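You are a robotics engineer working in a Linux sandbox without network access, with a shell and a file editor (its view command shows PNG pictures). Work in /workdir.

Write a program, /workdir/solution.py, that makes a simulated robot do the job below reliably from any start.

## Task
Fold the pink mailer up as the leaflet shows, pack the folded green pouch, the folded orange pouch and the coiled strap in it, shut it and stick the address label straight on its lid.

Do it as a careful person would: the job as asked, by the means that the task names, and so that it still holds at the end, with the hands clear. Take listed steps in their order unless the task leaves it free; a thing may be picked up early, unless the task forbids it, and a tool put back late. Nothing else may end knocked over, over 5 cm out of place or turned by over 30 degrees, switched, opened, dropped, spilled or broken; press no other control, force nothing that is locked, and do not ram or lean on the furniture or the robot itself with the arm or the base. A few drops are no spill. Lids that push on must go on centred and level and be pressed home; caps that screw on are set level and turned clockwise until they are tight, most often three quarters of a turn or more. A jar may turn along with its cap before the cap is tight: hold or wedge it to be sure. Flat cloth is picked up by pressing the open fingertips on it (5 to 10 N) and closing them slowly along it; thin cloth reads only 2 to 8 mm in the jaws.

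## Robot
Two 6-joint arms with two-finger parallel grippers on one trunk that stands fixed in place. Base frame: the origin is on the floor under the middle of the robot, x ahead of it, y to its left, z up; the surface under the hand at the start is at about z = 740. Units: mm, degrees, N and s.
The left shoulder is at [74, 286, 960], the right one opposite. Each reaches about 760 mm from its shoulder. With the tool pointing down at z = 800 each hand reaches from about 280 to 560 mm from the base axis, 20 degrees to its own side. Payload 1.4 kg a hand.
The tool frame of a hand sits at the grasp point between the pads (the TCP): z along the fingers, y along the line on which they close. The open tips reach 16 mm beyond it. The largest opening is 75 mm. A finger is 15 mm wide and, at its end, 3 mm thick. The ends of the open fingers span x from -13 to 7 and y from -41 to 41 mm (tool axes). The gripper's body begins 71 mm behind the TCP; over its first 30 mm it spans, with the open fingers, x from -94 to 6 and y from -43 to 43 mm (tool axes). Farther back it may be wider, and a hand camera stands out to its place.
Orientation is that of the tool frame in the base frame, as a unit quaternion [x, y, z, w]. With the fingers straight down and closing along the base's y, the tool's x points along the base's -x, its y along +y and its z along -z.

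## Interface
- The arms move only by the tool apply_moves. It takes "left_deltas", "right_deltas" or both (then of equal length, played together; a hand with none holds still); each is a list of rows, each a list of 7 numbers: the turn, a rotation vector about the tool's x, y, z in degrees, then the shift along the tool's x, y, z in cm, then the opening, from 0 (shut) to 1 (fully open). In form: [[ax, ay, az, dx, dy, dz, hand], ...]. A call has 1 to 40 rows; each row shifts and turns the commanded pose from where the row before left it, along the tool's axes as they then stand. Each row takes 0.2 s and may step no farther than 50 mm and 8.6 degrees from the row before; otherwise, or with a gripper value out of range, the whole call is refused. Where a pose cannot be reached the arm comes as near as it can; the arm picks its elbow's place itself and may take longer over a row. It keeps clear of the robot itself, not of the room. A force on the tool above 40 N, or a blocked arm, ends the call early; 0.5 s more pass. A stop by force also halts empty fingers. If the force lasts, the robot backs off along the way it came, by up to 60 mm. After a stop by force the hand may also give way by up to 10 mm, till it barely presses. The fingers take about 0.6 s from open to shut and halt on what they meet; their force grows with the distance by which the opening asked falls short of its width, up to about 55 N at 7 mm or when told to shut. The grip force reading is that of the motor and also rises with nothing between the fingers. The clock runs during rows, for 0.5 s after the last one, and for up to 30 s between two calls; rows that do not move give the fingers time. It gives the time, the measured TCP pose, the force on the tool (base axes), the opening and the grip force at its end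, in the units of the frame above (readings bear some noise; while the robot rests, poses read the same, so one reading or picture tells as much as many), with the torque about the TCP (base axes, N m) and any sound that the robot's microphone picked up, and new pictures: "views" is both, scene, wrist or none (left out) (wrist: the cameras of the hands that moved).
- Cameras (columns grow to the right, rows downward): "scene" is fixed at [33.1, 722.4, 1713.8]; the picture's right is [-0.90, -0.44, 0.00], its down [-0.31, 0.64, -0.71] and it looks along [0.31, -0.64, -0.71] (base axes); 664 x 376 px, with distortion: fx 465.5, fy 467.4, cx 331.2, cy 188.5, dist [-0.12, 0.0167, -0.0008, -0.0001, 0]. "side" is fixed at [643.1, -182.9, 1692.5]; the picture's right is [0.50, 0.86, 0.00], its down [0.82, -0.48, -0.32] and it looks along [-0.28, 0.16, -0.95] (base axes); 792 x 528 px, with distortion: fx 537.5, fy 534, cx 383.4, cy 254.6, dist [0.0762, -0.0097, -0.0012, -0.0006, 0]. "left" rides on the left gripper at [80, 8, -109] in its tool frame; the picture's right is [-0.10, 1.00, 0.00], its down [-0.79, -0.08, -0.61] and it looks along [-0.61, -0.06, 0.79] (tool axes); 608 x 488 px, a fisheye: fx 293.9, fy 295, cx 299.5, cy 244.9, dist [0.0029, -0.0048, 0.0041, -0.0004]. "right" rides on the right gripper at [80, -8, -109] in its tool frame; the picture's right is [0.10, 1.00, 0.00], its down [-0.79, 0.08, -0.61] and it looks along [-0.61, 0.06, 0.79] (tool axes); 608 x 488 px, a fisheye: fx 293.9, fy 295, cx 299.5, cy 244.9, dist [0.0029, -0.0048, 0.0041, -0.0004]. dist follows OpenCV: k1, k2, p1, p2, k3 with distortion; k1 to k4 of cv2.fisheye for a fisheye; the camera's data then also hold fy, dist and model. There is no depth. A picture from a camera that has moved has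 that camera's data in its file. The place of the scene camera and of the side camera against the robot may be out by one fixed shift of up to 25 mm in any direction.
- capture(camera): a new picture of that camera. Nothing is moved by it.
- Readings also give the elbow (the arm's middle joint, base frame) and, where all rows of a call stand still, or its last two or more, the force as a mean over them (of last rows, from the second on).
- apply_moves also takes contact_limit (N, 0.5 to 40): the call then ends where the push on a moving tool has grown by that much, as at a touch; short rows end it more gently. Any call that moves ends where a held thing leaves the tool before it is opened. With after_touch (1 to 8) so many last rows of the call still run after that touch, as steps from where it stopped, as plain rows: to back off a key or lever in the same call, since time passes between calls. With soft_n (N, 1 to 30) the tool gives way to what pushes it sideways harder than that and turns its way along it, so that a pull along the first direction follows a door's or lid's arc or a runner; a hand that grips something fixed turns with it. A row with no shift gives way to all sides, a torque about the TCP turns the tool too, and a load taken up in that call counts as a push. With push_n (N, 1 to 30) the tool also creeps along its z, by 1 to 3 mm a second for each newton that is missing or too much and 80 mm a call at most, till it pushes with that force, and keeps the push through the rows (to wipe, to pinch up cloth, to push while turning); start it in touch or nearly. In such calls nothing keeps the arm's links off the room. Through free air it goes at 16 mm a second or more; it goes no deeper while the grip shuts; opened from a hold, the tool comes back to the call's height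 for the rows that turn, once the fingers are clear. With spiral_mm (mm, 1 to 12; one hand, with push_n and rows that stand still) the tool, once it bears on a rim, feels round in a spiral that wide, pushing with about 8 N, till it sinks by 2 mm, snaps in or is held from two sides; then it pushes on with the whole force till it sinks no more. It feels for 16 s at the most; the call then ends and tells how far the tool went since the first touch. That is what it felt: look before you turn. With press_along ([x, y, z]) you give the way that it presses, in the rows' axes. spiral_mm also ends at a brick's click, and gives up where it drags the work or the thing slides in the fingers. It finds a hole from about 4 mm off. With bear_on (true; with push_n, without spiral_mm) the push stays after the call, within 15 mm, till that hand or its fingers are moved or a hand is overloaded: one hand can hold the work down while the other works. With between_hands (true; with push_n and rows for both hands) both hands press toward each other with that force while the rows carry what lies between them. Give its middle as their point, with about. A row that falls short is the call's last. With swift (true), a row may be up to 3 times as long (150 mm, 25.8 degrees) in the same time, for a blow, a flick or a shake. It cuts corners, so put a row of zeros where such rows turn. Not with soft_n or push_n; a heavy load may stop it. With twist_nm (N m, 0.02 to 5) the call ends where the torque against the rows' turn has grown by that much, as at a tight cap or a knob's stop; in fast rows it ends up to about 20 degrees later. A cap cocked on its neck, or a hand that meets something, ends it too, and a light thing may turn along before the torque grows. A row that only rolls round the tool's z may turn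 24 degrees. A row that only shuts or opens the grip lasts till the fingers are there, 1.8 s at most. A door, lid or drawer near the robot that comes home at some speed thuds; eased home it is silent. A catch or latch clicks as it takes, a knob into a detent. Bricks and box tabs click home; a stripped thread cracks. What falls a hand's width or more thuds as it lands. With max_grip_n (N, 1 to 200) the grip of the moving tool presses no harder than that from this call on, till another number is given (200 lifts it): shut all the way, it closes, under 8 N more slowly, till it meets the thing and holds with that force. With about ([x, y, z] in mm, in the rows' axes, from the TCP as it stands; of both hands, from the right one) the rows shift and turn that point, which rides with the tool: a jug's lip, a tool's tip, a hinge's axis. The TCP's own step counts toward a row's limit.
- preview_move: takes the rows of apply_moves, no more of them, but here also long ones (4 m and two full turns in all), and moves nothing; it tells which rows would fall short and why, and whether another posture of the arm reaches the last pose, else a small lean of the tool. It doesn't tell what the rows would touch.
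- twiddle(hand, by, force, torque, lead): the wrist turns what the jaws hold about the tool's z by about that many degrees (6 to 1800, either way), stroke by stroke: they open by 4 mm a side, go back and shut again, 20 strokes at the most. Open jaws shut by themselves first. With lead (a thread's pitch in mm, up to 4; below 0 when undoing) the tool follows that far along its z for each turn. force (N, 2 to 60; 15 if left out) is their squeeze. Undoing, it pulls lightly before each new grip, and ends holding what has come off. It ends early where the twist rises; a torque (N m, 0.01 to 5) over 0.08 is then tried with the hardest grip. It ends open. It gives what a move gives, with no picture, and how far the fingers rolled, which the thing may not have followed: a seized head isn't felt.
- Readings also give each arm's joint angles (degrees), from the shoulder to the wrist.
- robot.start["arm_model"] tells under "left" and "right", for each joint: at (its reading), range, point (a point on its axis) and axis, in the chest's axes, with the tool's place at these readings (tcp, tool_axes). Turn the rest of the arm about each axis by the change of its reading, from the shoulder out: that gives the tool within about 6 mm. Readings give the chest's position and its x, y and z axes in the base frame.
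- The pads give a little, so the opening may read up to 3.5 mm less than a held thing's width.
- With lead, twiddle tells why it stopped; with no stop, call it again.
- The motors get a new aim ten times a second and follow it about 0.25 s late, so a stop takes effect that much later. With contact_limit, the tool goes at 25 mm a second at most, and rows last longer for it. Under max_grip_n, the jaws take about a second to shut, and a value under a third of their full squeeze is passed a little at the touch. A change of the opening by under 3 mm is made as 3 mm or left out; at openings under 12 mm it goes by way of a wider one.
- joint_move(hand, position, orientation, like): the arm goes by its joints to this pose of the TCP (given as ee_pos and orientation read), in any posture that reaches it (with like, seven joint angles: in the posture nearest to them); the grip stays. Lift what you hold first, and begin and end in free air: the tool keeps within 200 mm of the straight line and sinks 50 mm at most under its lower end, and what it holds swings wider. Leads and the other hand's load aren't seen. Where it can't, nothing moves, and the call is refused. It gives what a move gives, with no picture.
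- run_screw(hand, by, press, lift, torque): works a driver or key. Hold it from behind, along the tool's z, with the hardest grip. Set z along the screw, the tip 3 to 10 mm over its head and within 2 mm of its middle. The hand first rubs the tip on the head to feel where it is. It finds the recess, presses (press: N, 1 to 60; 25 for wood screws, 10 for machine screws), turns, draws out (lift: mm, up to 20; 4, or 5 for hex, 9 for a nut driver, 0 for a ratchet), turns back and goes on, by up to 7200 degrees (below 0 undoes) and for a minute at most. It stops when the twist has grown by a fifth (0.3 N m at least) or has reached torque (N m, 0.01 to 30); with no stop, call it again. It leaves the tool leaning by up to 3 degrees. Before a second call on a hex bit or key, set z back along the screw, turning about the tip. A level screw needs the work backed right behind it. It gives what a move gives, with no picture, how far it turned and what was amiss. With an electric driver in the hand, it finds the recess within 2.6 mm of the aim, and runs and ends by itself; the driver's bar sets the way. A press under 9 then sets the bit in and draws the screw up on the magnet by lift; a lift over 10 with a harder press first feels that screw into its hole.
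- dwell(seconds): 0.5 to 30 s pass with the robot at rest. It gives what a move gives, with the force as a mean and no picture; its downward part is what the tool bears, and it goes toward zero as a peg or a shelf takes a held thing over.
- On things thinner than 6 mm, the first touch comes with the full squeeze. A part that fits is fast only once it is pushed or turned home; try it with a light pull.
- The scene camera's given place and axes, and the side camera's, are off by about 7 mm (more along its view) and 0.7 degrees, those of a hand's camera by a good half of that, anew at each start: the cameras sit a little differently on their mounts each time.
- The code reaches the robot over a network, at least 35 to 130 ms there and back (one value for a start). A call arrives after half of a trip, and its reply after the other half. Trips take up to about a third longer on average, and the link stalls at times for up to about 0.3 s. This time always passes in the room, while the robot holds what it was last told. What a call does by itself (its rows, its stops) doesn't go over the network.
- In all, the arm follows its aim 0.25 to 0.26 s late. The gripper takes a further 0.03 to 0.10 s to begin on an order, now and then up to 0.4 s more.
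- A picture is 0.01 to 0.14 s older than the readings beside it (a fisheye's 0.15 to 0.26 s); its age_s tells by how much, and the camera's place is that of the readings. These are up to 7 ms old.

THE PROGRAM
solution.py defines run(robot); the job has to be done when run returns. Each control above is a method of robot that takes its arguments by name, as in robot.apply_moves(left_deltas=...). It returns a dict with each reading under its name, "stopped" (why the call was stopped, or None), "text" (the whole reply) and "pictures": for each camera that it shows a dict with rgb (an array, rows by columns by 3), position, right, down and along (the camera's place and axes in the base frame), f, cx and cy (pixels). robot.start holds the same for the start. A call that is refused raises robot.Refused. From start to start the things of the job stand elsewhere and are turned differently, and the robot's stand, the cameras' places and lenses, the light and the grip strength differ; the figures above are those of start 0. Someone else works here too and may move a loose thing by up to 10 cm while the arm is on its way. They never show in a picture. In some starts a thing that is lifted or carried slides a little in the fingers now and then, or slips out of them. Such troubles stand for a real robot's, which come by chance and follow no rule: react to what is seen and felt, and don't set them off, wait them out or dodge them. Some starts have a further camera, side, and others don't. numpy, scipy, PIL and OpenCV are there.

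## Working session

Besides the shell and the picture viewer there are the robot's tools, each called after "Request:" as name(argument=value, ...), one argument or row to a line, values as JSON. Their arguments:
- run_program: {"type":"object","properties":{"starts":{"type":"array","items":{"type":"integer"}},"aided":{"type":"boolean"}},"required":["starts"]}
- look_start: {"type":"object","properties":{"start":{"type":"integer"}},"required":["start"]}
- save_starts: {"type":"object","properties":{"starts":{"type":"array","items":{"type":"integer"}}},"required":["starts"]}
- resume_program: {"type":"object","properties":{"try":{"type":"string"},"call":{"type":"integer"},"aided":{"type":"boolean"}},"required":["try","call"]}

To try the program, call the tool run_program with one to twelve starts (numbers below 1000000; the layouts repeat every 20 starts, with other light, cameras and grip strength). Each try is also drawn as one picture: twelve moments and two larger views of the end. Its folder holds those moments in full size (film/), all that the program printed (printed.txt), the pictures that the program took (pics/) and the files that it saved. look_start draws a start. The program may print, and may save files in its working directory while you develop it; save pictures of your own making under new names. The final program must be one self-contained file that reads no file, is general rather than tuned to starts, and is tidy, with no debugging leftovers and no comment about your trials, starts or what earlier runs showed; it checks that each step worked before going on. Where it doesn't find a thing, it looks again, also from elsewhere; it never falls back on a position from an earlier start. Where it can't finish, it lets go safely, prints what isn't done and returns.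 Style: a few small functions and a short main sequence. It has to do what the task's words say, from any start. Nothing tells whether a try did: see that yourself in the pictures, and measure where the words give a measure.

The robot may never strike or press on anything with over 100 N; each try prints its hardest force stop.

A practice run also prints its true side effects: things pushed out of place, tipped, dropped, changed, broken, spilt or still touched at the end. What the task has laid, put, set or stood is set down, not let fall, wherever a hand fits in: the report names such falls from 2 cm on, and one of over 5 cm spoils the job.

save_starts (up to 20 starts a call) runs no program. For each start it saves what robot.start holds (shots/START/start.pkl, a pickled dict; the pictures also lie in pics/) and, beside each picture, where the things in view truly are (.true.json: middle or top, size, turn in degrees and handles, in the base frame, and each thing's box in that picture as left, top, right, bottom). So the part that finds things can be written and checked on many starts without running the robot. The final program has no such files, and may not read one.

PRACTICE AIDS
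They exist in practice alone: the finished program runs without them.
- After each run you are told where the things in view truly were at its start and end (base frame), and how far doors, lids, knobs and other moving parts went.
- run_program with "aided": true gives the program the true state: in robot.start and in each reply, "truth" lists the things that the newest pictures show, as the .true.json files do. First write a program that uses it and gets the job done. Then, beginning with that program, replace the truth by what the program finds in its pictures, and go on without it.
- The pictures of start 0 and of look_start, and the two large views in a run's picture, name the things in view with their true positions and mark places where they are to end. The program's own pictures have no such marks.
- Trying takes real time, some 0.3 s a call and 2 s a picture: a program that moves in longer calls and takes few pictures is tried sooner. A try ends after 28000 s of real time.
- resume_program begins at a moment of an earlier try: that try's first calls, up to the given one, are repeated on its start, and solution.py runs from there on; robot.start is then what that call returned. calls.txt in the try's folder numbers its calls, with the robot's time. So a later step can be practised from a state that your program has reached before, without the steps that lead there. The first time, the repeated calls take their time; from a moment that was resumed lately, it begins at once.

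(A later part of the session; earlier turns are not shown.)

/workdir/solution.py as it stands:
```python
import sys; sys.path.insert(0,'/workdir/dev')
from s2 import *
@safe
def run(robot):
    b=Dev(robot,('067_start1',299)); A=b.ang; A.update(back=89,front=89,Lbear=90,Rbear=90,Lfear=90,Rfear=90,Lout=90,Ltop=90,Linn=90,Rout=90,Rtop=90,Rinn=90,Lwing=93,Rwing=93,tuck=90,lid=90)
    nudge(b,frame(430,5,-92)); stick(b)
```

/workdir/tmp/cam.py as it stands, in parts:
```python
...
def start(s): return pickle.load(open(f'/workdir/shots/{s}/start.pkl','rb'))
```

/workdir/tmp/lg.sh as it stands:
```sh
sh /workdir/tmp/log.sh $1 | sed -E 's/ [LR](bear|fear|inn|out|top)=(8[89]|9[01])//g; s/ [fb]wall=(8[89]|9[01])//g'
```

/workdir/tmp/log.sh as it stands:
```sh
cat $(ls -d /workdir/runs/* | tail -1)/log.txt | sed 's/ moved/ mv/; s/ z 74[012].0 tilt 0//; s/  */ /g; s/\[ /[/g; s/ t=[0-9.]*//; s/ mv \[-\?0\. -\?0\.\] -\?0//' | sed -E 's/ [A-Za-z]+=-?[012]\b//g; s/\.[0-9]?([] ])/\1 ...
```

View /workdir/tmp/m_side.png

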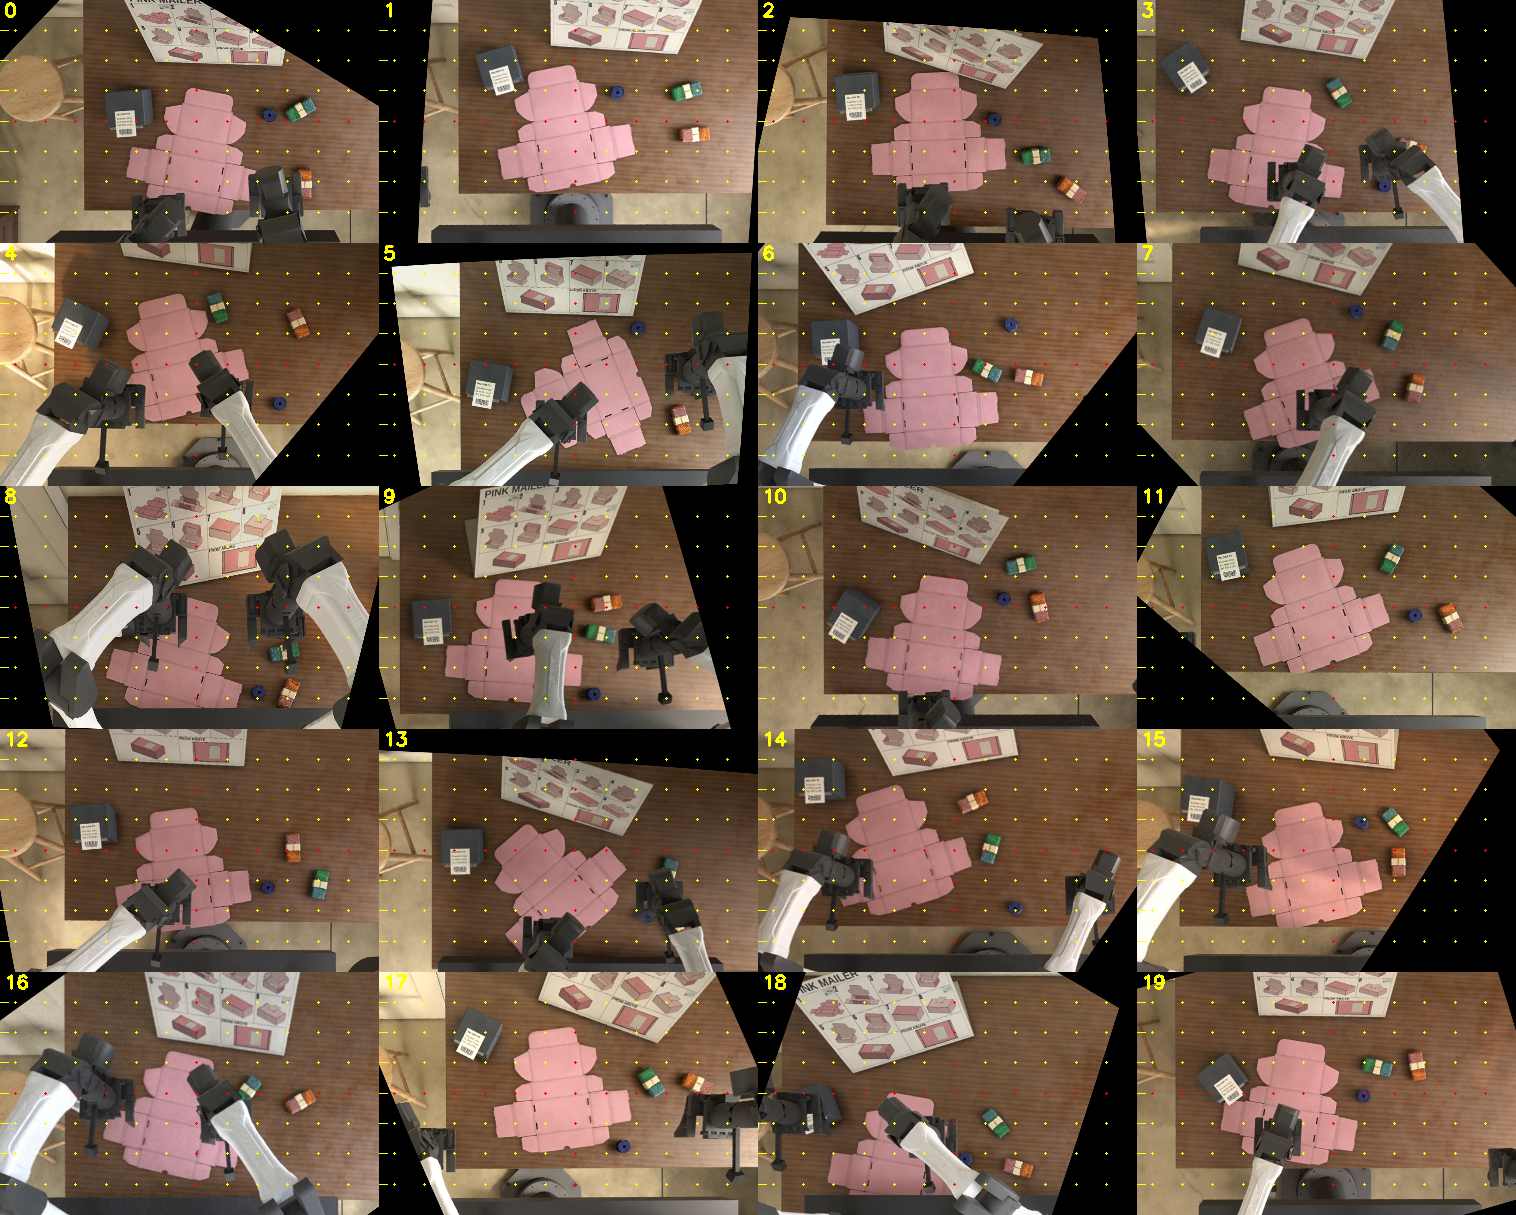

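```bash
cd /workdir; for r in 050 051 052 056 057 058 059 061 062 063 064 065 066; do echo "== $r"; tail -n +5 runs/${r}_start1/solution.py | cut -c1-260; done; for r in 050 051 056 057; do echo "== $r"; cat runs/${r}_start1/log.txt | cut -c1-150; done
```

```text
== 050
    precurl(b,1); precurl(b,-1)
    back_up(b); A.update(back=89,Lbear=-20,Rbear=-20); unhold(b,-1)
    b.path({'right':[b.W(1,[260,0,150],D(30,30))]}); ready(b,1,-1)
    shove(b,frame(402,0,-90)); b.path({'left':[b.W(-1,[170,-30,120],L(-25,20),x=OUT)]})
    front_curl(b); front_wall(b); front_over(b); A.update(front=88,Lfear=-18,Rfear=-18)
    unhold(b,-1); ready(b,1,-1); hold(b,-1)
    ear(b,1,1); A.update(Rbear=88); ear(b,1,-1); A.update(Rfear=88)
== 051
    b.wait(3); uncurl(b,1); b.look('rest',('right',),True)
    front_wall(b); front_over(b); A.update(front=88,Lfear=-18,Rfear=-18)
    unhold(b,-1); ready(b,1,-1); hold(b,-1)
    ear(b,1,1,-30); A.update(Rbear=88); ear(b,1,-1); A.update(Rfear=88)
    unhold(b,-1); ready(b,1,-1); hold(b,1)
    ear(b,-1,1,-30); A.update(Lbear=88); ear(b,-1,-1); A.update(Lfear=88); ready(b,-1)
== 052
    b.wait(3); uncurl(b,1); b.look('rest',('right',),True)
    front_wall(b); front_over(b); A.update(front=88,Lfear=-18,Rfear=-18)
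    unhold(b,-1); ready(b,1,-1); hold(b,-1)
    ear(b,1,1,-30); A.update(Rbear=88); ear(b,1,-1); A.update(Rfear=88)
    unhold(b,-1); ready(b,1,-1); hold(b,1)
    ear(b,-1,1,-30); A.update(Lbear=88); ear(b,-1,-1); A.update(Lfear=88); ready(b,-1)
== 056
    b=Dev(robot,('052_start1',93)); A=b.ang; A.update(back=82,Lbear=-27,Rbear=-27,front=140)
    front_over(b); A.update(front=88,Lfear=-18,Rfear=-18)
    unhold(b,-1); ready(b,1,-1); hold(b,-1)
    ear(b,1,1,-30); A.update(Rbear=88); ear(b,1,-1); A.update(Rfear=88)
    unhold(b,-1); ready(b,1,-1); hold(b,1)
    ear(b,-1,1,-30); A.update(Lbear=88); ear(b,-1,-1); A.update(Lfear=88); ready(b,-1)
== 057
    b=Dev(robot,('052_start1',93)); A=b.ang; A.update(back=82,Lbear=-27,Rbear=-27,front=140)
    front_over(b); A.update(front=88,Lfear=-18,Rfear=-18)
    unhold(b,-1); ready(b,1,-1); hold(b,-1)
    ear(b,1,1,-30); A.update(Rbear=88); ear(b,1,-1); A.update(Rfear=88)
    unhold(b,-1); ready(b,1,-1); hold(b,1)
    ear(b,-1,1,-30); A.update(Lbear=88); ear(b,-1,-1); A.update(Lfear=88); ready(b,-1)
== 058
    b=Dev(robot,('057_start1',146)); A=b.ang; A.update(back=80,front=85,Lbear=86,Rbear=86,Lfear=88,Rfear=86)
    restore(b,-1); A.update(back=88,front=88)
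    roll(b,-1)
== 059
    b=Dev(robot,('058_start1',180)); A=b.ang; A.update(back=88,front=85,Lbear=90,Rbear=86,Lfear=90,Rfear=86,Lout=90,Ltop=75,Linn=104)
    b.cmd['right']=b.at('right'); b.goal['right']=b.real('right'); b.load['right']=np.zeros(6)
    b.path({'left':[b.back('left',70),]}); unhold(b,1); ready(b,1); b.look('clear',('right',),True)
    seat(b,-1)
== 061
    b=Dev(robot,('060_start1',200)); A=b.ang; A.update(back=88,front=88,Lbear=90,Rbear=86,Lfear=90,Rfear=86,Lout=90,Ltop=90,Linn=90)
    roll_in(b,1); b.look('end',('right',),True)
== 062
    b=Dev(robot,('060_start1',200)); A=b.ang; A.update(back=88,front=88,Lbear=90,Rbear=86,Lfear=90,Rfear=86,Lout=90,Ltop=90,Linn=90)
    roll_in(b,1); b.look('end',('right',),True)
== 063
    b=Dev(robot,('062_start1',211)); A=b.ang; A.update(back=89,front=89,Lbear=90,Rbear=90,Lfear=90,Rfear=90,Lout=90,Ltop=90,Linn=90,Rout=90,Rtop=90,Rinn=90)
    unhold(b,-1); ready(b,1,-1); grab(b,1); wing(b,-1); A.update(Lwing=90); ungrab(b,1); ready(b,1,-1)
    grab(b,-1); wing(b,1); A.update(Rwing=90); tuck(b)
== 064
    b=Dev(robot,('063_start1',247)); A=b.ang; A.update(back=89,front=89,Lbear=90,Rbear=90,Lfear=90,Rfear=90,Lout=90,Ltop=90,Linn=90,Rout=90,Rtop=90,Rinn=90,Lwing=93,Rwing=93,tuck=58)
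    ungrab(b,-1); ready(b,-1); shut(b)
== 065
    b=Dev(robot,('063_start1',247)); A=b.ang; A.update(back=89,front=89,Lbear=90,Rbear=90,Lfear=90,Rfear=90,Lout=90,Ltop=90,Linn=90,Rout=90,Rtop=90,Rinn=90,Lwing=93,Rwing=93,tuck=150)
    b.path({'right':[b.W(1,[120,-60,230],L(-25,40),x=OUT)]})
    G=frame(402,10,-90); b.path({'left':[(b.goal['left'],None),(G@inv(b.M)@b.goal['left'],None)]},50); b.M=G; b.look('moved',('right',),True)
    tuck_over(b); ungrab(b,-1); ready(b,-1); A.update(lid=70,tuck=110); shut(b,b.now.get('lid',0),b.now.get('tuck',90)); A.update(lid=90,tuck=90); home(b)
== 066
    b=Dev(robot,('065_start1',269)); A=b.ang; A.update(back=89,front=89,Lbear=90,Rbear=90,Lfear=90,Rfear=90,Lout=90,Ltop=90,Linn=90,Rout=90,Rtop=90,Rinn=90,Lwing=93,Rwing=93,tuck=95,lid=85)
    home(b)
== 050
[13] shut r tip [191.3   1.1  -2. ] err [ 5.8  1.1 -2.6] [ 0.4 -2.  -0.1] F [-0.9  2.1 23.4] gap 72.2
[14] tilt r tip [180.9   1.1  15.7] err [ 0.3  1.1 -7.7] [ 0.4  0.2 -0.1] F [ 0.7 -1.5 19.9] gap 55.1
[16] curl t=43.1 moved [-2.  0.] 0 z 742.0 tilt 0 | Rinn=5
[19] rest t=48.7 moved [-2.  0.] 0 z 742.0 tilt 0 | Rinn=5
[22] shut l tip [-190.5   -0.7   -0.5] err [-5.  -0.7 -1.1] [ 0.2  1.7 -0.2] F [ 0.7  0.5 25.7] gap 72.2
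[23] tilt l tip [-180.8   -1.1   18.9] err [-0.2 -1.1 -4.5] [-0.  -0.4  0.2] F [-1.   0.8 21.7] gap 63.3
[25] curl t=64.3 moved [-2.  1.] 0 z 742.0 tilt 0 | Linn=30 Ltop=11 Rinn=5
[28] rest t=70.2 moved [-2.  0.] 0 z 742.0 tilt 0 | Linn=12 Ltop=1 Rinn=5
[32] shut l tip [-110.    84.2   -1.1] err [-0.   4.2 -1.8] [1.  0.3 0.1] F [-0.3  0.2 25.2] gap 65.9
[33] tilt l tip [-109.5   82.7    3.7] err [ 0.5  1.9 -1.9] [0.5 0.  0. ] F [ 0.9  1.3 24.5] gap 64.0
[34] curl t=84.3 moved [0. 2.] 0 z 742.0 tilt 0 | bwall=7 Lbear=6 Linn=12 Ltop=1
[35]  r tip [ 66.  258.2  11.4] err [10.   3.9 -0.3] [-0.4 -0.5 -1.2] F [ 2.7 -3.6  1.7] gap 0.0
[37] under t=90.2 moved [-2. -1.] 2 z 743.0 tilt 1 | bwall=3 Lbear=1 Linn=12 Lout=1 Ltop=1 lid=2
[39] hold l tip [-54.7 -37.3   2.1] err [-4.7 -2.3 -0.6] [ 0.1  0.9 -0. ] F [-0.8  0.7 23.5] gap 0.0
[40]  r tip [ 53.9 102.3 184.9] err [ 5.9  7.5 -4.1] [ 0.1 -0.8 -1.2] F [0.7 4.1 0.8] gap 0.0
[41] up t=99.1 moved [-5.9  3.1] 5 z 741.0 tilt 0 | bwall=74 fwall=1 Lbear=1 Lfear=1 Linn=12 Ltop=1 lid=11
[45] low t=107.5 moved [-5.9  3.1] 5 z 741.0 tilt 0 | bwall=35 fwall=1 Lbear=1 Lfear=1 Ltop=1 lid=1
[47] hold l tip [-156.7  -16.1   -0.3] err [-4.7 -1.1 -3. ] [ 0.3  1.4 -0.3] F [-1.  -0.6 21.9] gap 0.0
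[48]  r tip [ 10.7 -35.7  96.1] err [ 0.7 -3.9 -0.8] [-1.2 -0.2  0.3] F [ 0.5 -1.5  2. ] gap 0.0
[49] over t=119.4 moved [0. 0.] 0 z 742.0 tilt 0 | bwall=132 Lbear=-1 Lfear=1 Linn=12 Ltop=1 lid=8
[50]  r tip [ 9.2 14.4 39.8] err [-0.8 -8.5  4. ] [-2.1  0.6 -0. ] F [ 1.1 -0.9  5.5] gap 0.0
[51] slid t=121.7 moved [ 1.  -0.1] 0 z 742.0 tilt 0 | bwall=139 Lbear=-5 Lfear=1 Linn=12 Ltop=1 lid=2 Rbear=-5
[52]  r tip [ 9.7  8.8 33.4] err [ -0.3 -12.3  -0.4] [-2.9 -0.  -0.1] F [-0.8  5.   9.3] gap 0.0
[53] 12 t=124.4 moved [ 1.  -0.1] 0 z 742.0 tilt 0 | bwall=145 Rbear=-18
[54]  r tip [10.   6.  29.4] err [ -0.  -11.5   0.1] [-2.9  0.2 -0.1] F [-0.4  4.7 12.5] gap 0.0
[55] 14 t=126.9 moved [ 1.  -0.1] 0 z 741.0 tilt 0 | bwall=149 Rbear=-29
[56]  r tip [10.9  3.3 25.4] err [  0.9 -12.3  -1. ] [-3.1 -0.  -0. ] F [-1.1  4.2 15.1] gap 0.0
[57] 16 t=129.2 moved [ 1.  -0.1] 0 z 741.0 tilt 0 | bwall=152 Rbear=-40
[60] held t=134.1 moved [ 1.  -0.1] 0 z 742.0 tilt 0 | bwall=156 Lbear=-56 Lfear=1 Linn=12 Ltop=1 lid=2 Rbear=-56
[63] rest t=138.2 moved [ 1.  -0.1] 0 z 742.0 tilt 0 | Lbear=-27 Lfear=1 Linn=12 Ltop=1 Rbear=-27 Rinn=5
[70] shoved t=153.0 moved [-12.  -4.] 1 z 741.0 tilt 0 | bwall=82 Lbear=-27 Ltop=1 lid=1 Rbear=-27
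[75] shut r tip [ 55.  -86.5  -2.9] err [ 0.  -6.1 -3.5] [-1.8  0.4  0.1] F [-0.1 -0.8 23.4] gap 69.9
[76] tilt r tip [ 55.4 -82.4   7.3] err [ 0.4 -2.7 -4.4] [ 0.  -0.8  0.3] F [-0.3 -2.4 21.9] gap 68.5
[77] curl t=170.8 moved [-0. -1.] -1 z 741.0 tilt 0 | bwall=82 fwall=20 Lfear=1 Linn=12 Ltop=1
  .. 79 ["right hand out of reach, approached as far as the arm can: row 1 (row 1: the arm can't take that pose from this posture; short by 0.0 mm and
  !! None
[80] rest t=176.8 moved [1. 2.] 0 z 741.0 tilt 0 | bwall=82 fwall=6 Lfear=1 Linn=12 Ltop=1
  .. 81 ["right hand out of reach, approached as far as the arm can: row 10 (row 10: the arm would meet the robot's body; short by 10.0 mm and 2.0 deg
  !! None
[83] hold l tip [-58.8   1.   -4.3] err [-8.8 -7.  -7. ] [-0.7  1.8  0.1] F [-0.5 -1.  26.8] gap 0.0
[84]  r tip [ 59.4 -85.3  10.6] err [-4.9  6.8 -0.4] [0.1 0.4 0.6] F [  0.6 -11.7  28.2] gap 44.4
[85] pad t=186.3 moved [0. 1.] -1 z 741.0 tilt 0 | bwall=82 Lbear=-27 Lfear=1 Linn=12 Ltop=1 Rout=1
[86]  r tip [ 61.5 -82.6  11.7] err [ -2.    2.6 -21.2] [-4.2  2.1 -1.5] F [ 0.5 -5.7 12.1] gap 44.8
[87] a30 t=187.9 moved [0. 1.] -1 z 741.0 tilt 0 | bwall=82 Lbear=-27 Lfear=1 Linn=12 Ltop=1 Rout=1
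[88]  r tip [ 68.  -57.1  19.4] err [  5.8   6.9 -36.2] [-4.7  1.7 -2. ] F [-1.2  0.  -0.6] gap 44.8
[89] a60 t=189.8 moved [0. 1.] -1 z 741.0 tilt 0 | bwall=82 fwall=4 Lbear=-27 Lfear=1 Ltop=1 Rout=1
[90]  r tip [ 75.3 -26.8  15.5] err [ 10.3  11.  -41.6] [-3.6  0.6 -2.2] F [ 0.6 -0.9  0.6] gap 24.1
[91] a100 t=192.6 moved [0. 1.] -1 z 741.0 tilt 0 | bwall=82 fwall=4 Lbear=-27 Lfear=1 Ltop=1 Rbear=-27 Rout=1
[93] rest t=195.1 moved [0. 1.] -1 z 741.0 tilt 0 | bwall=82 fwall=4 Lbear=-27 Lfear=1 Linn=12 Ltop=1 Rout=1
[97] hold l tip [-152.1   -5.9   -0.6] err [-2.1 -5.9 -3.3] [-0.5  0.9 -0.2] F [-0.9 -1.6 24.7] gap 0.0
[100] 135 t=208.0 moved [-1. 15.] 4 z 742.0 tilt 0 | fwall=4 Lbear=-27 Lfear=1 Linn=12
  .. 101 ['stopped in row 3 (right hand): the force on the tool passed its limit at 41 N (the readings are from after the stop); the commanded pose is
  !! stopped in row 3 (right hand): the force on the tool passed its limit at 41 N (the readings are from after the stop); the commanded pose is now t
[101]  r tip [  55.6 -109.6   -0. ] err [0. 0. 0.] [0. 0. 0.] F [-2.6  0.8  4.8] gap 0.0
[102] 12 t=209.2 moved [-1. 18.] 4 z 742.0 tilt 0 | bwall=82 fwall=4 Rfear=0
[103]  r tip [-12.4 -40.9  68. ] err [-42.4  63.6  62.8] [17.   9.2 -2.4] F [-0.5  0.7  0. ] gap 0.0
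[104] 14 t=212.7 moved [-4. 33.] 9 z 742.0 tilt 0 | bwall=82 fwall=6 Rfear=0
[105]  r tip [-16.7 -33.3  80.2] err [-46.7  71.1  73.6] [19.2 10.9 -3. ] F [-0.2  0.2 -1.3] gap 0.0
[106] 16 t=215.0 moved [-4. 33.] 9 z 742.0 tilt 0 | bwall=82 fwall=6 Rfear=0
[107]  r tip [-21.6 -27.1  90.4] err [-51.6  77.2  83.8] [20.9 12.2 -3.2] F [-0.6  0.1 -0.6] gap 0.0
[108] 18 t=217.3 moved [-4. 33.] 9 z 742.0 tilt 0 | bwall=82 fwall=6 Rfear=0
[109]  r tip [-26.4 -20.5 103.2] err [-56.4  83.9  96.6] [23.2 13.8 -4.2] F [-0.8  0.1 -0.9] gap 0.0
[110] 20 t=219.6 moved [-4. 33.] 9 z 742.0 tilt 0 | bwall=82 fwall=6
[111]  r tip [-28.6 -14.5 115. ] err [-58.6  89.8 108.4] [25.1 14.8 -4.9] F [-0.6  0.  -1. ] gap 0.0
[112] 22 t=221.9 moved [-4. 33.] 9 z 742.0 tilt 0 | bwall=82 fwall=6
[113]  r tip [-31.6  -8.1 126. ] err [-61.6  96.3 119.4] [27.2 16.2 -5.6] F [ 0.1 -0.3 -1.7] gap 0.0
[114] 24 t=224.2 moved [-4. 33.] 9 z 742.0 tilt 0 | bwall=82 fwall=6
[115]  r tip [-33.6  -3.1 139.4] err [-63.6 101.3 132.8] [28.9 17.4 -6.5] F [-0.1  0.   0. ] gap 0.0
[116] 26 t=226.5 moved [-4. 33.] 9 z 742.0 tilt 0 | bwall=82 fwall=6
[117]  r tip [-37.    2.5 153.4] err [-67.  106.8 146.8] [31.2 19.3 -7.3] F [-0.  -0.6 -0.2] gap 0.0
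[118] 28 t=228.8 moved [-4. 33.] 9 z 742.0 tilt 0 | bwall=82 fwall=6
[119]  r tip [-36.5   7.3 163.9] err [-66.5 111.7 157.3] [32.8 20.2 -8.2] F [-0.8  0.  -0.8] gap 0.0
[120] 30 t=231.1 moved [-4. 33.] 9 z 742.0 tilt 0 | bwall=82 fwall=6
[121]  r tip [-39.2  13.4 180.6] err [-69.2 117.8 174. ] [35.1 21.7 -9.3] F [ 0.   0.  -0.1] gap 0.0
[122] 32 t=233.4 moved [-4. 33.] 9 z 741.0 tilt 0 | bwall=82 fwall=6
[123]  r tip [-38.7  17.3 191.4] err [-68.7 121.6 184.8] [ 36.8  22.9 -10.2] F [-1.1 -0.5  0.1] gap 0.0
[124] 34 t=235.7 moved [-4. 33.] 9 z 742.0 tilt 0 | bwall=82 fwall=6
[127] held t=241.8 moved [-4. 33.] 9 z 741.0 tilt 0 | bwall=82 fwall=6 Lbear=-27 Lfear=1 Linn=12
[130] rest t=246.6 moved [-4. 33.] 9 z 742.0 tilt 0 | bwall=82 fwall=6 Lbear=-27 Lfear=1 Linn=12
[134] hold l tip [-60.5   3.6  11.2] err [-15.5   8.6   8.5] [ 3.2  3.3 -1.5] F [-0.7 -1.4 -0.3] gap 0.0
[136]  r tip [56.1 55.4 42.9] err [-5.9 19.9 19.1] [5.7 1.6 0.3] F [ 1.1 -1.3  1.3] gap 0.0
[138] ear t=269.2 moved [-97.7 -15.9] -13 z 741.0 tilt 0 | bwall=82 fwall=6 Lbear=-27 Rbear=-21 Rinn=5 Rwing=1
[140] rest t=272.1 moved [-98.2 -12.8] -15 z 741.0 tilt 0 | bwall=81 fwall=6 Lbear=-27 Rbear=-21 Rinn=5 Rwing=1 Rout=1
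  .. 142 ['right hand out of reach, approached as far as the arm can: row 15 (row 15: the arm would meet the other arm; short by 9.0 mm and 1.0 degree
  !! None
[142]  r tip [ 77.5 -11.7  33.4] err [0. 0. 0.] [0. 0. 0.] F [ 2.3 -3.4  1.8] gap 0.0
[144] ear t=283.8 moved [0. 0.] 0 z 741.0 tilt 0 | bwall=81 fwall=6 Lbear=-27 Rbear=-21 Rinn=5 Rwing=1 Rout=1
[146] rest t=286.3 moved [0. 0.] 0 z 741.0 tilt 0 | bwall=81 fwall=6 Lbear=-27 Rbear=-21 Rinn=5 Rwing=1 Rout=1
== 051
  .. 79 ["right hand out of reach, approached as far as the arm can: row 1 (row 1: the arm can't take that pose from this posture; short by 0.0 mm and
  !! None
== 056
[96] hold l tip [-44.4  26.2   1. ] err [-4.4 -3.8 -1.7] [-0.5  0.6 -0.1] F [-3.1 -3.5 23. ] gap 0.0
[99] 135 t=206.6 moved [-0.9  1.1] 1 z 741.0 tilt 0 | bwall=82 fwall=133 Lbear=-27 Ltop=1 lid=1
  .. 100 ['stopped in row 10 (left hand): the arm was blocked (hand on something outside); the commanded pose is now the measured one']
  !! stopped in row 10 (left hand): the arm was blocked (hand on something outside); the commanded pose is now the measured one
== 057
[96] hold l tip [-44.1  25.7   0.8] err [-4.1 -4.3 -1.9] [-0.5  0.6 -0.3] F [-2.9 -2.9 22.4] gap 0.0
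[99] 135 t=206.6 moved [-1.   0.1] 1 z 741.0 tilt 0 | bwall=82 fwall=134 Lbear=-27 Ltop=1 lid=1
[100]  r tip [ 47.2 -20.9  32.7] err [ 2.2 -0.1 -0.7] [ 0.3 -0.2 -0.5] F [-1.1 -3.6  9.6] gap 0.0
[101] 12 t=209.3 moved [0. 0.] 0 z 741.0 tilt 0 | bwall=82 fwall=141 Rbear=-27 Rfear=-13
[102]  r tip [ 47.  -19.4  29.8] err [ 2.  -0.3 -1.7] [ 0.  -0.5 -0.5] F [-1.  -4.2 11.6] gap 0.0
[103] 14 t=211.6 moved [0. 0.] 0 z 741.0 tilt 0 | bwall=82 fwall=144 Rbear=-27 Rfear=-22
[104]  r tip [ 47.1 -19.1  26.8] err [ 2.1 -1.7 -2.4] [-0.2 -0.5 -0.2] F [-1.  -3.4 13.7] gap 0.0
[105] 16 t=213.9 moved [0.1 1. ] 0 z 741.0 tilt 0 | bwall=82 fwall=148 Rbear=-27 Rfear=-29
[106]  r tip [ 47.5 -18.4  20.4] err [ 2.5 -2.4 -6.6] [-0.  -0.3 -0.2] F [-1.4 -0.5 10.4] gap 0.0
[107] 18 t=216.2 moved [0. 0.] 0 z 741.0 tilt 0 | bwall=82 fwall=155 Rbear=-27 Rfear=-59
[110] held t=221.3 moved [0. 0.] 0 z 741.0 tilt 0 | bwall=82 fwall=155 Lbear=-27 Lfear=-60 Ltop=1 Rbear=-27 Rfear=-60
[113] rest t=224.8 moved [0. 0.] 0 z 741.0 tilt 0 | bwall=82 fwall=121 Lbear=-27 Lfear=-32 Linn=12 Ltop=1 lid=1 Rfear=-32
[117] hold l tip [-50.9  -8.3   2.2] err [-5.9 -3.3 -0.5] [-0.7  0.8  0.3] F [-2.1 -1.1 24.6] gap 0.0
[119]  r tip [59.1 39.3 31. ] err [-2.9  3.8  7.3] [1.5 1.3 0.1] F [ 0.8 -1.6  1.2] gap 0.0
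[121] ear t=247.6 moved [ 1.  -0.1] 0 z 741.0 tilt 0 | bwall=78 fwall=92 Lfear=-32 lid=1 Rbear=151 Rfear=-32
[123] rest t=250.5 moved [ 1.  -0.1] 0 z 741.0 tilt 0 | bwall=78 fwall=92 Lfear=-32 Rbear=87 Rfear=-32 Rinn=5
[125]  r tip [ 65.3 -38.5  18.7] err [ 3.3 -3.  -5. ] [-0.5 -1.5 -0.2] F [-0.2  4.4 -1.5] gap 0.0
[127] ear t=263.1 moved [-0.9  1.1] 0 z 741.0 tilt 0 | bwall=78 fwall=83 Lbear=-27 Lfear=-32 Ltop=1 Rbear=86 Rfear=149
[129] rest t=265.5 moved [-0.9  1.1] 0 z 741.0 tilt 0 | bwall=78 fwall=83 Lbear=-27 Lfear=-32 Rbear=86 Rfear=85 Rinn=5
[133] hold r tip [ 47.1 -10.7  -2.1] err [ 2.1 -5.7 -4.8] [-1.1 -0.7  0.2] F [-0.2 -0.6 20.8] gap 0.0
[135]  l tip [-59.   40.9  30. ] err [3.  5.4 6.2] [ 1.2 -1.5  0.3] F [-3.1 -2.5  1.2] gap 0.0
[137] ear t=288.0 moved [0. 0.] 0 z 741.0 tilt 0 | bwall=74 fwall=83 Lbear=149 Ltop=1 lid=1 Rbear=86 Rfear=85
[139] rest t=290.9 moved [0. 0.] 0 z 741.0 tilt 0 | bwall=74 fwall=83 Lbear=85 Linn=12 Ltop=1 Rbear=86 Rfear=85
[141]  l tip [-62.5 -41.4  22.4] err [-0.5 -5.9 -1.3] [-1.3 -0.2 -0.4] F [ 0.5  3.5 -1.3] gap 0.0
[143] ear t=303.5 moved [0. 0.] 0 z 741.0 tilt 0 | bwall=74 fwall=83 Lbear=85 Lfear=156 Ltop=1 Rbear=86 Rfear=85
[145] rest t=306.0 moved [0. 0.] 0 z 741.0 tilt 0 | bwall=74 fwall=83 Lbear=85 Lfear=90 Linn=12 Ltop=1 Rbear=86 Rfear=85
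```

```bash
cd /workdir; for r in 058 060; do echo "== $r"; tail -n +5 runs/${r}_start1/solution.py | cut -c1-260; done; for r in 058 060 062 063 065 066; do echo "== $r"; sh tmp/lg.sh $r | cut -c1-140 | grep -v "^  !!" | head -42; done 2>&1 | cut -c1-140 | head -150; grep -h "out of reach" runs/05[01]_start1/calls.txt | head -3 | cut -c1-700; sed -n 78,82p runs/050_start1/calls.txt | cut -c1-500
```

```text
== 058
    b=Dev(robot,('057_start1',146)); A=b.ang; A.update(back=80,front=85,Lbear=86,Rbear=86,Lfear=88,Rfear=86)
    restore(b,-1); A.update(back=88,front=88)
    roll(b,-1)
== 060
    b=Dev(robot,('059_start1',192)); A=b.ang; A.update(back=88,front=88,Lbear=90,Rbear=86,Lfear=90,Rfear=86,Lout=90,Ltop=90,Linn=90)
    hold(b,-1,15,-3,fw=30,ln=10)
    roll(b,1); b.look('end',('right',),True)
== 058
[303] nudged mv [-2 -7] 4 | Lwing=94 lid=90 Rwing=93 tuck=90
[306] over | 
 (array([18.3, 9.4, 96 ]), -88.0, 37, [812.0, 860])
[307] l tip [19 -26 71] err [-0 1 3] [-0 0 0] F [0 -0 0] gap 0.4
[308] down mv [-0 -1] 0 | 
 (array([18.2, 4.4, 70 ]), -88.0, 1, [803.0, 818])
[310] r tip [27 23 64] err [2 -1 3] [-0 -0 -0] F [1 -0 11] gap 0.0
[311] held mv [-0 -1] 0 | 
 (array([18.2, 4.4, 70 ]), -88.0, 1, [803.0, 818])
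[312] l tip [17 -26 70] err [-1 -1 -1] [-0 0 0] F [0 0 -0] gap 11.8
[313] open mv [-0 -1] 0 | 
 (array([18.1, 2.4, 67 ]), -88.0, 2, [801.0, 812])
[314] l tip [19 -59 69] err [0 0 -2] [-0 0 -0] F [1 0 -0] gap 11.8
[315] out mv [-0 -1] 0 | 
 (array([18.1, 1.4, 63 ]), -88.0, 2, [801.0, 804])
[317] away mv [-0 -1] 0 | 
 (array([18.1, 1.4, 63 ]), -88.0, 2, [801.0, 804])
[319] free mv [-0 -1] 0 | 
 (array([18.1, 1.4, 63 ]), -88.0, 2, [801.0, 804])
[321] later mv [-0 -1] 0 | 
 (array([18.1, 1.4, 63 ]), -88.0, 2, [801.0, 804])
== 060
[303] nudged mv [-2 -7] 4 | Lwing=94 lid=90 Rwing=93 tuck=90
[306] over | 
 (array([18.3, 9.4, 96 ]), -88.0, 37, [812.0, 860])
[307] l tip [19 -26 71] err [-0 1 3] [-0 0 0] F [0 -0 0] gap 0.4
[308] down mv [-0 -1] 0 | 
 (array([18.2, 4.4, 70 ]), -88.0, 1, [803.0, 818])
[310] r tip [27 23 64] err [2 -1 3] [-0 -0 -0] F [1 -0 11] gap 0.0
[311] held mv [-0 -1] 0 | 
 (array([18.2, 4.4, 70 ]), -88.0, 1, [803.0, 818])
[312] l tip [17 -26 70] err [-1 -1 -1] [-0 0 0] F [0 0 -0] gap 11.8
[313] open mv [-0 -1] 0 | 
 (array([18.1, 2.4, 67 ]), -88.0, 2, [801.0, 812])
[314] l tip [19 -59 69] err [0 0 -2] [-0 0 -0] F [1 0 -0] gap 11.8
[315] out mv [-0 -1] 0 | 
 (array([18.1, 1.4, 63 ]), -88.0, 2, [801.0, 804])
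[317] away mv [-0 -1] 0 | 
 (array([18.1, 1.4, 63 ]), -88.0, 2, [801.0, 804])
[319] free mv [-0 -1] 0 | 
 (array([18.1, 1.4, 63 ]), -88.0, 2, [801.0, 804])
[321] later mv [-0 -1] 0 | 
 (array([18.1, 1.4, 63 ]), -88.0, 2, [801.0, 804])
== 062
[303] nudged mv [-2 -7] 4 | Lwing=94 lid=90 Rwing=93 tuck=90
[306] over | 
 (array([18.3, 9.4, 96 ]), -88.0, 37, [812.0, 860])
[307] l tip [19 -26 71] err [-0 1 3] [-0 0 0] F [0 -0 0] gap 0.4
[308] down mv [-0 -1] 0 | 
 (array([18.2, 4.4, 70 ]), -88.0, 1, [803.0, 818])
[310] r tip [27 23 64] err [2 -1 3] [-0 -0 -0] F [1 -0 11] gap 0.0
[311] held mv [-0 -1] 0 | 
 (array([18.2, 4.4, 70 ]), -88.0, 1, [803.0, 818])
[312] l tip [17 -26 70] err [-1 -1 -1] [-0 0 0] F [0 0 -0] gap 11.8
[313] open mv [-0 -1] 0 | 
 (array([18.1, 2.4, 67 ]), -88.0, 2, [801.0, 812])
[314] l tip [19 -59 69] err [0 0 -2] [-0 0 -0] F [1 0 -0] gap 11.8
[315] out mv [-0 -1] 0 | 
 (array([18.1, 1.4, 63 ]), -88.0, 2, [801.0, 804])
[317] away mv [-0 -1] 0 | 
 (array([18.1, 1.4, 63 ]), -88.0, 2, [801.0, 804])
[319] free mv [-0 -1] 0 | 
 (array([18.1, 1.4, 63 ]), -88.0, 2, [801.0, 804])
[321] later mv [-0 -1] 0 | 
 (array([18.1, 1.4, 63 ]), -88.0, 2, [801.0, 804])
== 063
[303] nudged mv [-2 -7] 4 | Lwing=94 lid=90 Rwing=93 tuck=90
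[306] over | 
 (array([18.3, 9.4, 96 ]), -88.0, 37, [812.0, 860])
[307] l tip [19 -26 71] err [-0 1 3] [-0 0 0] F [0 -0 0] gap 0.4
[308] down mv [-0 -1] 0 | 
 (array([18.2, 4.4, 70 ]), -88.0, 1, [803.0, 818])
[310] r tip [27 23 64] err [2 -1 3] [-0 -0 -0] F [1 -0 11] gap 0.0
[311] held mv [-0 -1] 0 | 
 (array([18.2, 4.4, 70 ]), -88.0, 1, [803.0, 818])
[312] l tip [17 -26 70] err [-1 -1 -1] [-0 0 0] F [0 0 -0] gap 11.8
[313] open mv [-0 -1] 0 | 
 (array([18.1, 2.4, 67 ]), -88.0, 2, [801.0, 812])
[314] l tip [19 -59 69] err [0 0 -2] [-0 0 -0] F [1 0 -0] gap 11.8
[315] out mv [-0 -1] 0 | 
 (array([18.1, 1.4, 63 ]), -88.0, 2, [801.0, 804])
[317] away mv [-0 -1] 0 | 
 (array([18.1, 1.4, 63 ]), -88.0, 2, [801.0, 804])
[319] free mv [-0 -1] 0 | 
 (array([18.1, 1.4, 63 ]), -88.0, 2, [801.0, 804])
[321] later mv [-0 -1] 0 | 
 (array([18.1, 1.4, 63 ]), -88.0, 2, [801.0, 804])
== 065
[303] nudged mv [-2 -7] 4 | Lwing=94 lid=90 Rwing=93 tuck=90
[306] over | 
 (array([18.3, 9.4, 96 ]), -88.0, 37, [812.0, 860])
[307] l tip [19 -26 71] err [-0 1 3] [-0 0 0] F [0 -0 0] gap 0.4
[308] down mv [-0 -1] 0 | 
 (array([18.2, 4.4, 70 ]), -88.0, 1, [803.0, 818])
[310] r tip [27 23 64] err [2 -1 3] [-0 -0 -0] F [1 -0 11] gap 0.0
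[311] held mv [-0 -1] 0 | 
 (array([18.2, 4.4, 70 ]), -88.0, 1, [803.0, 818])
[312] l tip [17 -26 70] err [-1 -1 -1] [-0 0 0] F [0 0 -0] gap 11.8
[313] open mv [-0 -1] 0 | 
 (array([18.1, 2.4, 67 ]), -88.0, 2, [801.0, 812])
[314] l tip [19 -59 69] err [0 0 -2] [-0 0 -0] F [1 0 -0] gap 11.8
[315] out mv [-0 -1] 0 | 
 (array([18.1, 1.4, 63 ]), -88.0, 2, [801.0, 804])
[317] away mv [-0 -1] 0 | 
 (array([18.1, 1.4, 63 ]), -88.0, 2, [801.0, 804])
[319] free mv [-0 -1] 0 | 
 (array([18.1, 1.4, 63 ]), -88.0, 2, [801.0, 804])
[321] later mv [-0 -1] 0 | 
 (array([18.1, 1.4, 63 ]), -88.0, 2, [801.0, 804])
== 066
[303] nudged mv [-2 -7] 4 | Lwing=94 lid=90 Rwing=93 tuck=90
[306] over | 
 (array([18.3, 9.4, 96 ]), -88.0, 37, [812.0, 860])
[307] l tip [19 -26 71] err [-0 1 3] [-0 0 0] F [0 -0 0] gap 0.4
[308] down mv [-0 -1] 0 | 
 (array([18.2, 4.4, 70 ]), -88.0, 1, [803.0, 818])
[310] r tip [27 23 64] err [2 -1 3] [-0 -0 -0] F [1 -0 11] gap 0.0
[311] held mv [-0 -1] 0 | 
 (array([18.2, 4.4, 70 ]), -88.0, 1, [803.0, 818])
[312] l tip [17 -26 70] err [-1 -1 -1] [-0 0 0] F [0 0 -0] gap 11.8
[313] open mv [-0 -1] 0 | 
 (array([18.1, 2.4, 67 ]), -88.0, 2, [801.0, 812])
[314] l tip [19 -59 69] err [0 0 -2] [-0 0 -0] F [1 0 -0] gap 11.8
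[315] out mv [-0 -1] 0 | 
 (array([18.1, 1.4, 63 ]), -88.0, 2, [801.0, 804])
[317] away mv [-0 -1] 0 | 
 (array([18.1, 1.4, 63 ]), -88.0, 2, [801.0, 804])
[319] free mv [-0 -1] 0 | 
 (array([18.1, 1.4, 63 ]), -88.0, 2, [801.0, 804])
[321] later mv [-0 -1] 0 | 
 (array([18.1, 1.4, 63 ]), -88.0, 2, [801.0, 804])
78 174.5 s dwell
79 176.8 s apply_moves
80 176.9 s capture
81 179.5 s apply_moves
82 182.1 s apply_moves
```

```bash
cd /workdir; for r in 058 060 062 063 065 066; do echo "== $r"; cat runs/${r}_start1/log.txt | sed -E 's/ [LR](bear|fear|inn|out|top)=(8[89]|9[01])//g; s/ [fb]wall=(8[89]|9[01])//g; s/ z 74..0 tilt 0//; s/ t=[0-9.]*//' | grep -v " [lr] tip" | cut -c1-130; done; grep -h "out of reach" runs/050_start1/log.txt | cut -c1-400; python - <<'E'
import pickle
s=pickle.load(open('/workdir/shots/1/start.pkl','rb'))
print([k for k in s]); print(s['arm_model']['right']); print({k:[kk for kk in v] for k,v in s['pictures'].items()})
E
```

```text
== 058
[149] up moved [0. 0.] 0 | bwall=92 fwall=83 Lbear=85 Lwing=4 lid=2 Rbear=86 Rfear=85
[153] up moved [0. 0.] 0 | bwall=92 Lbear=85 Ltop=1 Rbear=86 Rfear=85
[155] restored moved [0. 0.] 0 | bwall=92 lid=1 Rbear=86 Rfear=85 Rinn=5
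[159] up moved [0. 0.] 0 | Linn=22 Lwing=1 Ltop=8 Rbear=86 Rfear=85
[161] 180 moved [ 9.3 12.1] -8 | Linn=44 Ltop=43 Rbear=86 Rfear=85
[163] 220 moved [ 9.3 12.1] -8 | Linn=44 Ltop=98 Rbear=86 Rfear=85
[165] 240 moved [ 9.3 12.1] -8 | Linn=52 Ltop=98 Rbear=86 Rfear=85
  .. 166 ['stopped in row 2 (left hand): the held thing left the tool; the commanded pose is now the measured one']
[168] 256 moved [-0.8 21.2] -5 | Linn=79 Ltop=86 Rbear=86 Rfear=85
  .. 169 ['stopped in row 2 (left hand): the held thing left the tool; the commanded pose is now the measured one']
[171] 14 moved [ 2.8 26.9] -3 | fwall=85 Linn=104 Ltop=71 Rbear=86 Rfear=85
[173] dn moved [ 2.8 26.9] -3 | fwall=85 Linn=104 Ltop=71 Rbear=86 Rfear=85
[175] press moved [ 1.8 27. ] -2 | fwall=83 Linn=107 Ltop=70 Rbear=86 Rfear=85
[177] pinch moved [ 2.9 27.8] -2 | bwall=87 fwall=83 Linn=107 Ltop=73 Rbear=86 Rfear=85
[180] open moved [-0.3 26.2] -2 | bwall=87 fwall=83 Linn=104 Ltop=75 Rbear=86 Rfear=85
== 060
[198] up moved [0. 0.] 0 | Rinn=18 Rtop=11
[200] 180 moved [0. 0.] 0 | Rinn=22 Rtop=71
[202] 240 moved [0. 0.] 0 | Rinn=48 Rtop=98
[204] 13 moved [0. 0.] 0 | Rinn=67 Rtop=95
[206] pinch moved [0. 0.] 0 | Rinn=68 Rtop=94
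[208] press moved [0. 0.] 0 | Rinn=71
[210] open moved [0.1 1. ] 0 | Rinn=69 Rtop=84
[212] end moved [0. 0.] 0 | Rinn=51 Rout=80 Rtop=68
== 062
[202] 240 moved [0. 0.] 0 | Rinn=50 Rtop=99
[205] pinch moved [-0.9  1.1] 0 | bwall=87 fwall=87 Rinn=110 Rtop=70
  .. 206 ['heard: click, click']
[207] press moved [-0.9  1.1] 0 |
[209] open moved [-0.9  1.1] 0 |
[211] end moved [-0.9  1.1] 0 |
== 063
[218] wing moved [-0.1 -2. ] 1 z 743.0 tilt 1 | Lwing=79
[220] wing moved [0. 0.] 0 | Lwing=164 lid=-7
[222] held moved [0. 0.] 0 | Lwing=165 lid=-7
[224] rest moved [0. 0.] 0 | Lwing=94
[231] wing moved [ 1.9 -1.1] 0 z 742.0 tilt 1 | Rwing=81
[233] wing moved [1.1 0.9] 1 | lid=-6 Rwing=161
[235] held moved [1.1 0.9] 1 | lid=-6 Rwing=161
[237] rest moved [1.1 0.9] 1 | Lwing=94 Rwing=93
[239] over moved [0. 0.] 0 | Lwing=94 lid=-2 Rwing=93
[242] tuck moved [0. 0.] 0 | Lwing=94 lid=-4 Rwing=93 tuck=62
[244] tuck moved [0. 0.] 0 | lid=-16 Rwing=93 tuck=103
[247] rest moved [0. 0.] 0 | Lwing=94 lid=-4 Rwing=93 tuck=58
== 065
[250] moved moved [1. 4.] 0 | Lwing=94 lid=-4 Rwing=93 tuck=58
[254] peak moved [ 0. -2.] 0 | lid=-12 Rwing=93 tuck=143
[256] rest moved [ 0. -1.] -1 | Lwing=94 lid=-1 Rwing=93 tuck=82
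[261] 20 moved [ 0. -2.] 0 | Lwing=94 lid=11 Rwing=93 tuck=110
[263] 50 moved [-0.9 -4. ] 0 | Lwing=94 lid=45 Rwing=93 tuck=101
[265] deep moved [ 0. -1.] 0 | Lwing=94 lid=41 Rwing=93 tuck=93
[267] 118 moved [ 0. -2.] 0 | Lwing=94 lid=56 Rwing=93 tuck=118
[269] in moved [-0.  1.] 0 | Lwing=94 lid=64 Rwing=93 tuck=117
[271] 4N moved [-0.1  8. ] 0 | Lwing=94 lid=86 Rwing=93 tuck=58
[274] 14N moved [-0.2 10. ] 0 | Lwing=94 lid=86 Rwing=93 tuck=47
[276] rest moved [-1.4 22. ] 1 | Lwing=94 lid=57 Rwing=93 tuck=66
[278] later moved [0. 0.] 0 | Lwing=94 lid=57 Rwing=93 tuck=66
== 066
[271] 77 moved [ 0. -2.] 0 | Lwing=94 lid=74 Rwing=93 tuck=116
[273] open moved [  2.2 -10. ] -1 | Lwing=94 lid=76 Rwing=93 tuck=100
[275] 4N moved [ 2.3 -8.9] -1 | lid=89 Rwing=93 tuck=90
[278] 14N moved [ 1.1 -1.9] -1 | lid=91 Rwing=93 tuck=88
[280] rest moved [ 0.1 -1. ] 0 | lid=91 Rwing=93 tuck=88
[283] later moved [0. 0.] 0 | lid=91 Rwing=93 tuck=88
  .. 79 ["right hand out of reach, approached as far as the arm can: row 1 (row 1: the arm can't take that pose from this posture; short by 0.0 mm and 5.0 degrees)"]
  .. 81 ["right hand out of reach, approached as far as the arm can: row 10 (row 10: the arm would meet the robot's body; short by 10.0 mm and 2.0 degrees)"]
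  .. 142 ['right hand out of reach, approached as far as the arm can: row 15 (row 15: the arm would meet the other arm; short by 9.0 mm and 1.0 degrees)']
['stopped', 'text', 'time_s', 'left_ee_pos', 'left_orientation', 'left_ft_force', 'left_wrist_torque', 'left_finger_gap', 'left_grasp_force', 'left_joint angles', 'left_elbow', 'right_ee_pos', 'right_orientation', 'right_ft_force', 'right_wrist_torque', 'right_finger_gap', 'right_grasp_force', 'right_joint angles', 'right_elbow', 'chest position', 'chest axes', 'pictures', 'arm_model']
{'at': [-42.04, 4.53, 0.0, 94.41, 80.5, 90.66, -42.0], 'range': [[-148.0, 173.0], [-88.0, 118.0], [0.0, 0.0], [2.0, 175.0], [-88.0, 88.0], [2.0, 178.0], [-118.0, 118.0]], 'point': [[60.0, -300.0, -40.9], [74.9, -313.4, 0.0], [74.9, -313.4, 0.0], [90.4, -327.3, 263.2], [277.0, -495.7, 284.4], [306.9, -522.6, 210.7], [277.5, -496.7, 175.1]], 'axis': [[0.0, 0.0, 1.0], [0.6696, 0.7427, 0.0], [0.0, 0.0, 0.0], [0.6696, 0.7427, 0.0], [0.6696, 0.7427, 0.0], [-0.7426, 0.6696, -0.0097], [-0.0006, -0.0151, -0.9999]], 'slides': [False, False, False, False, False, False, False], 'tcp': [233.4, -498.6, 44.1], 'tool_axes': [[-1.0, 0.0007, 0.0006], [0.0007, 0.9999, -0.0151], [-0.0006, -0.0151, -0.9999]]}
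{'scene': ['position', 'right', 'down', 'along', 'f', 'cx', 'cy', 'fy', 'dist', 'model', 'age_s', 'rgb'], 'right': ['position', 'right', 'down', 'along', 'f', 'cx', 'cy', 'fy', 'dist', 'model', 'age_s', 'rgb'], 'left': ['position', 'right', 'down', 'along', 'f', 'cx', 'cy', 'fy', 'dist', 'model', 'age_s', 'rgb'], 'side': ['position', 'right', 'down', 'along', 'f', 'cx', 'cy', 'fy', 'dist', 'model', 'age_s', 'rgb']}
```

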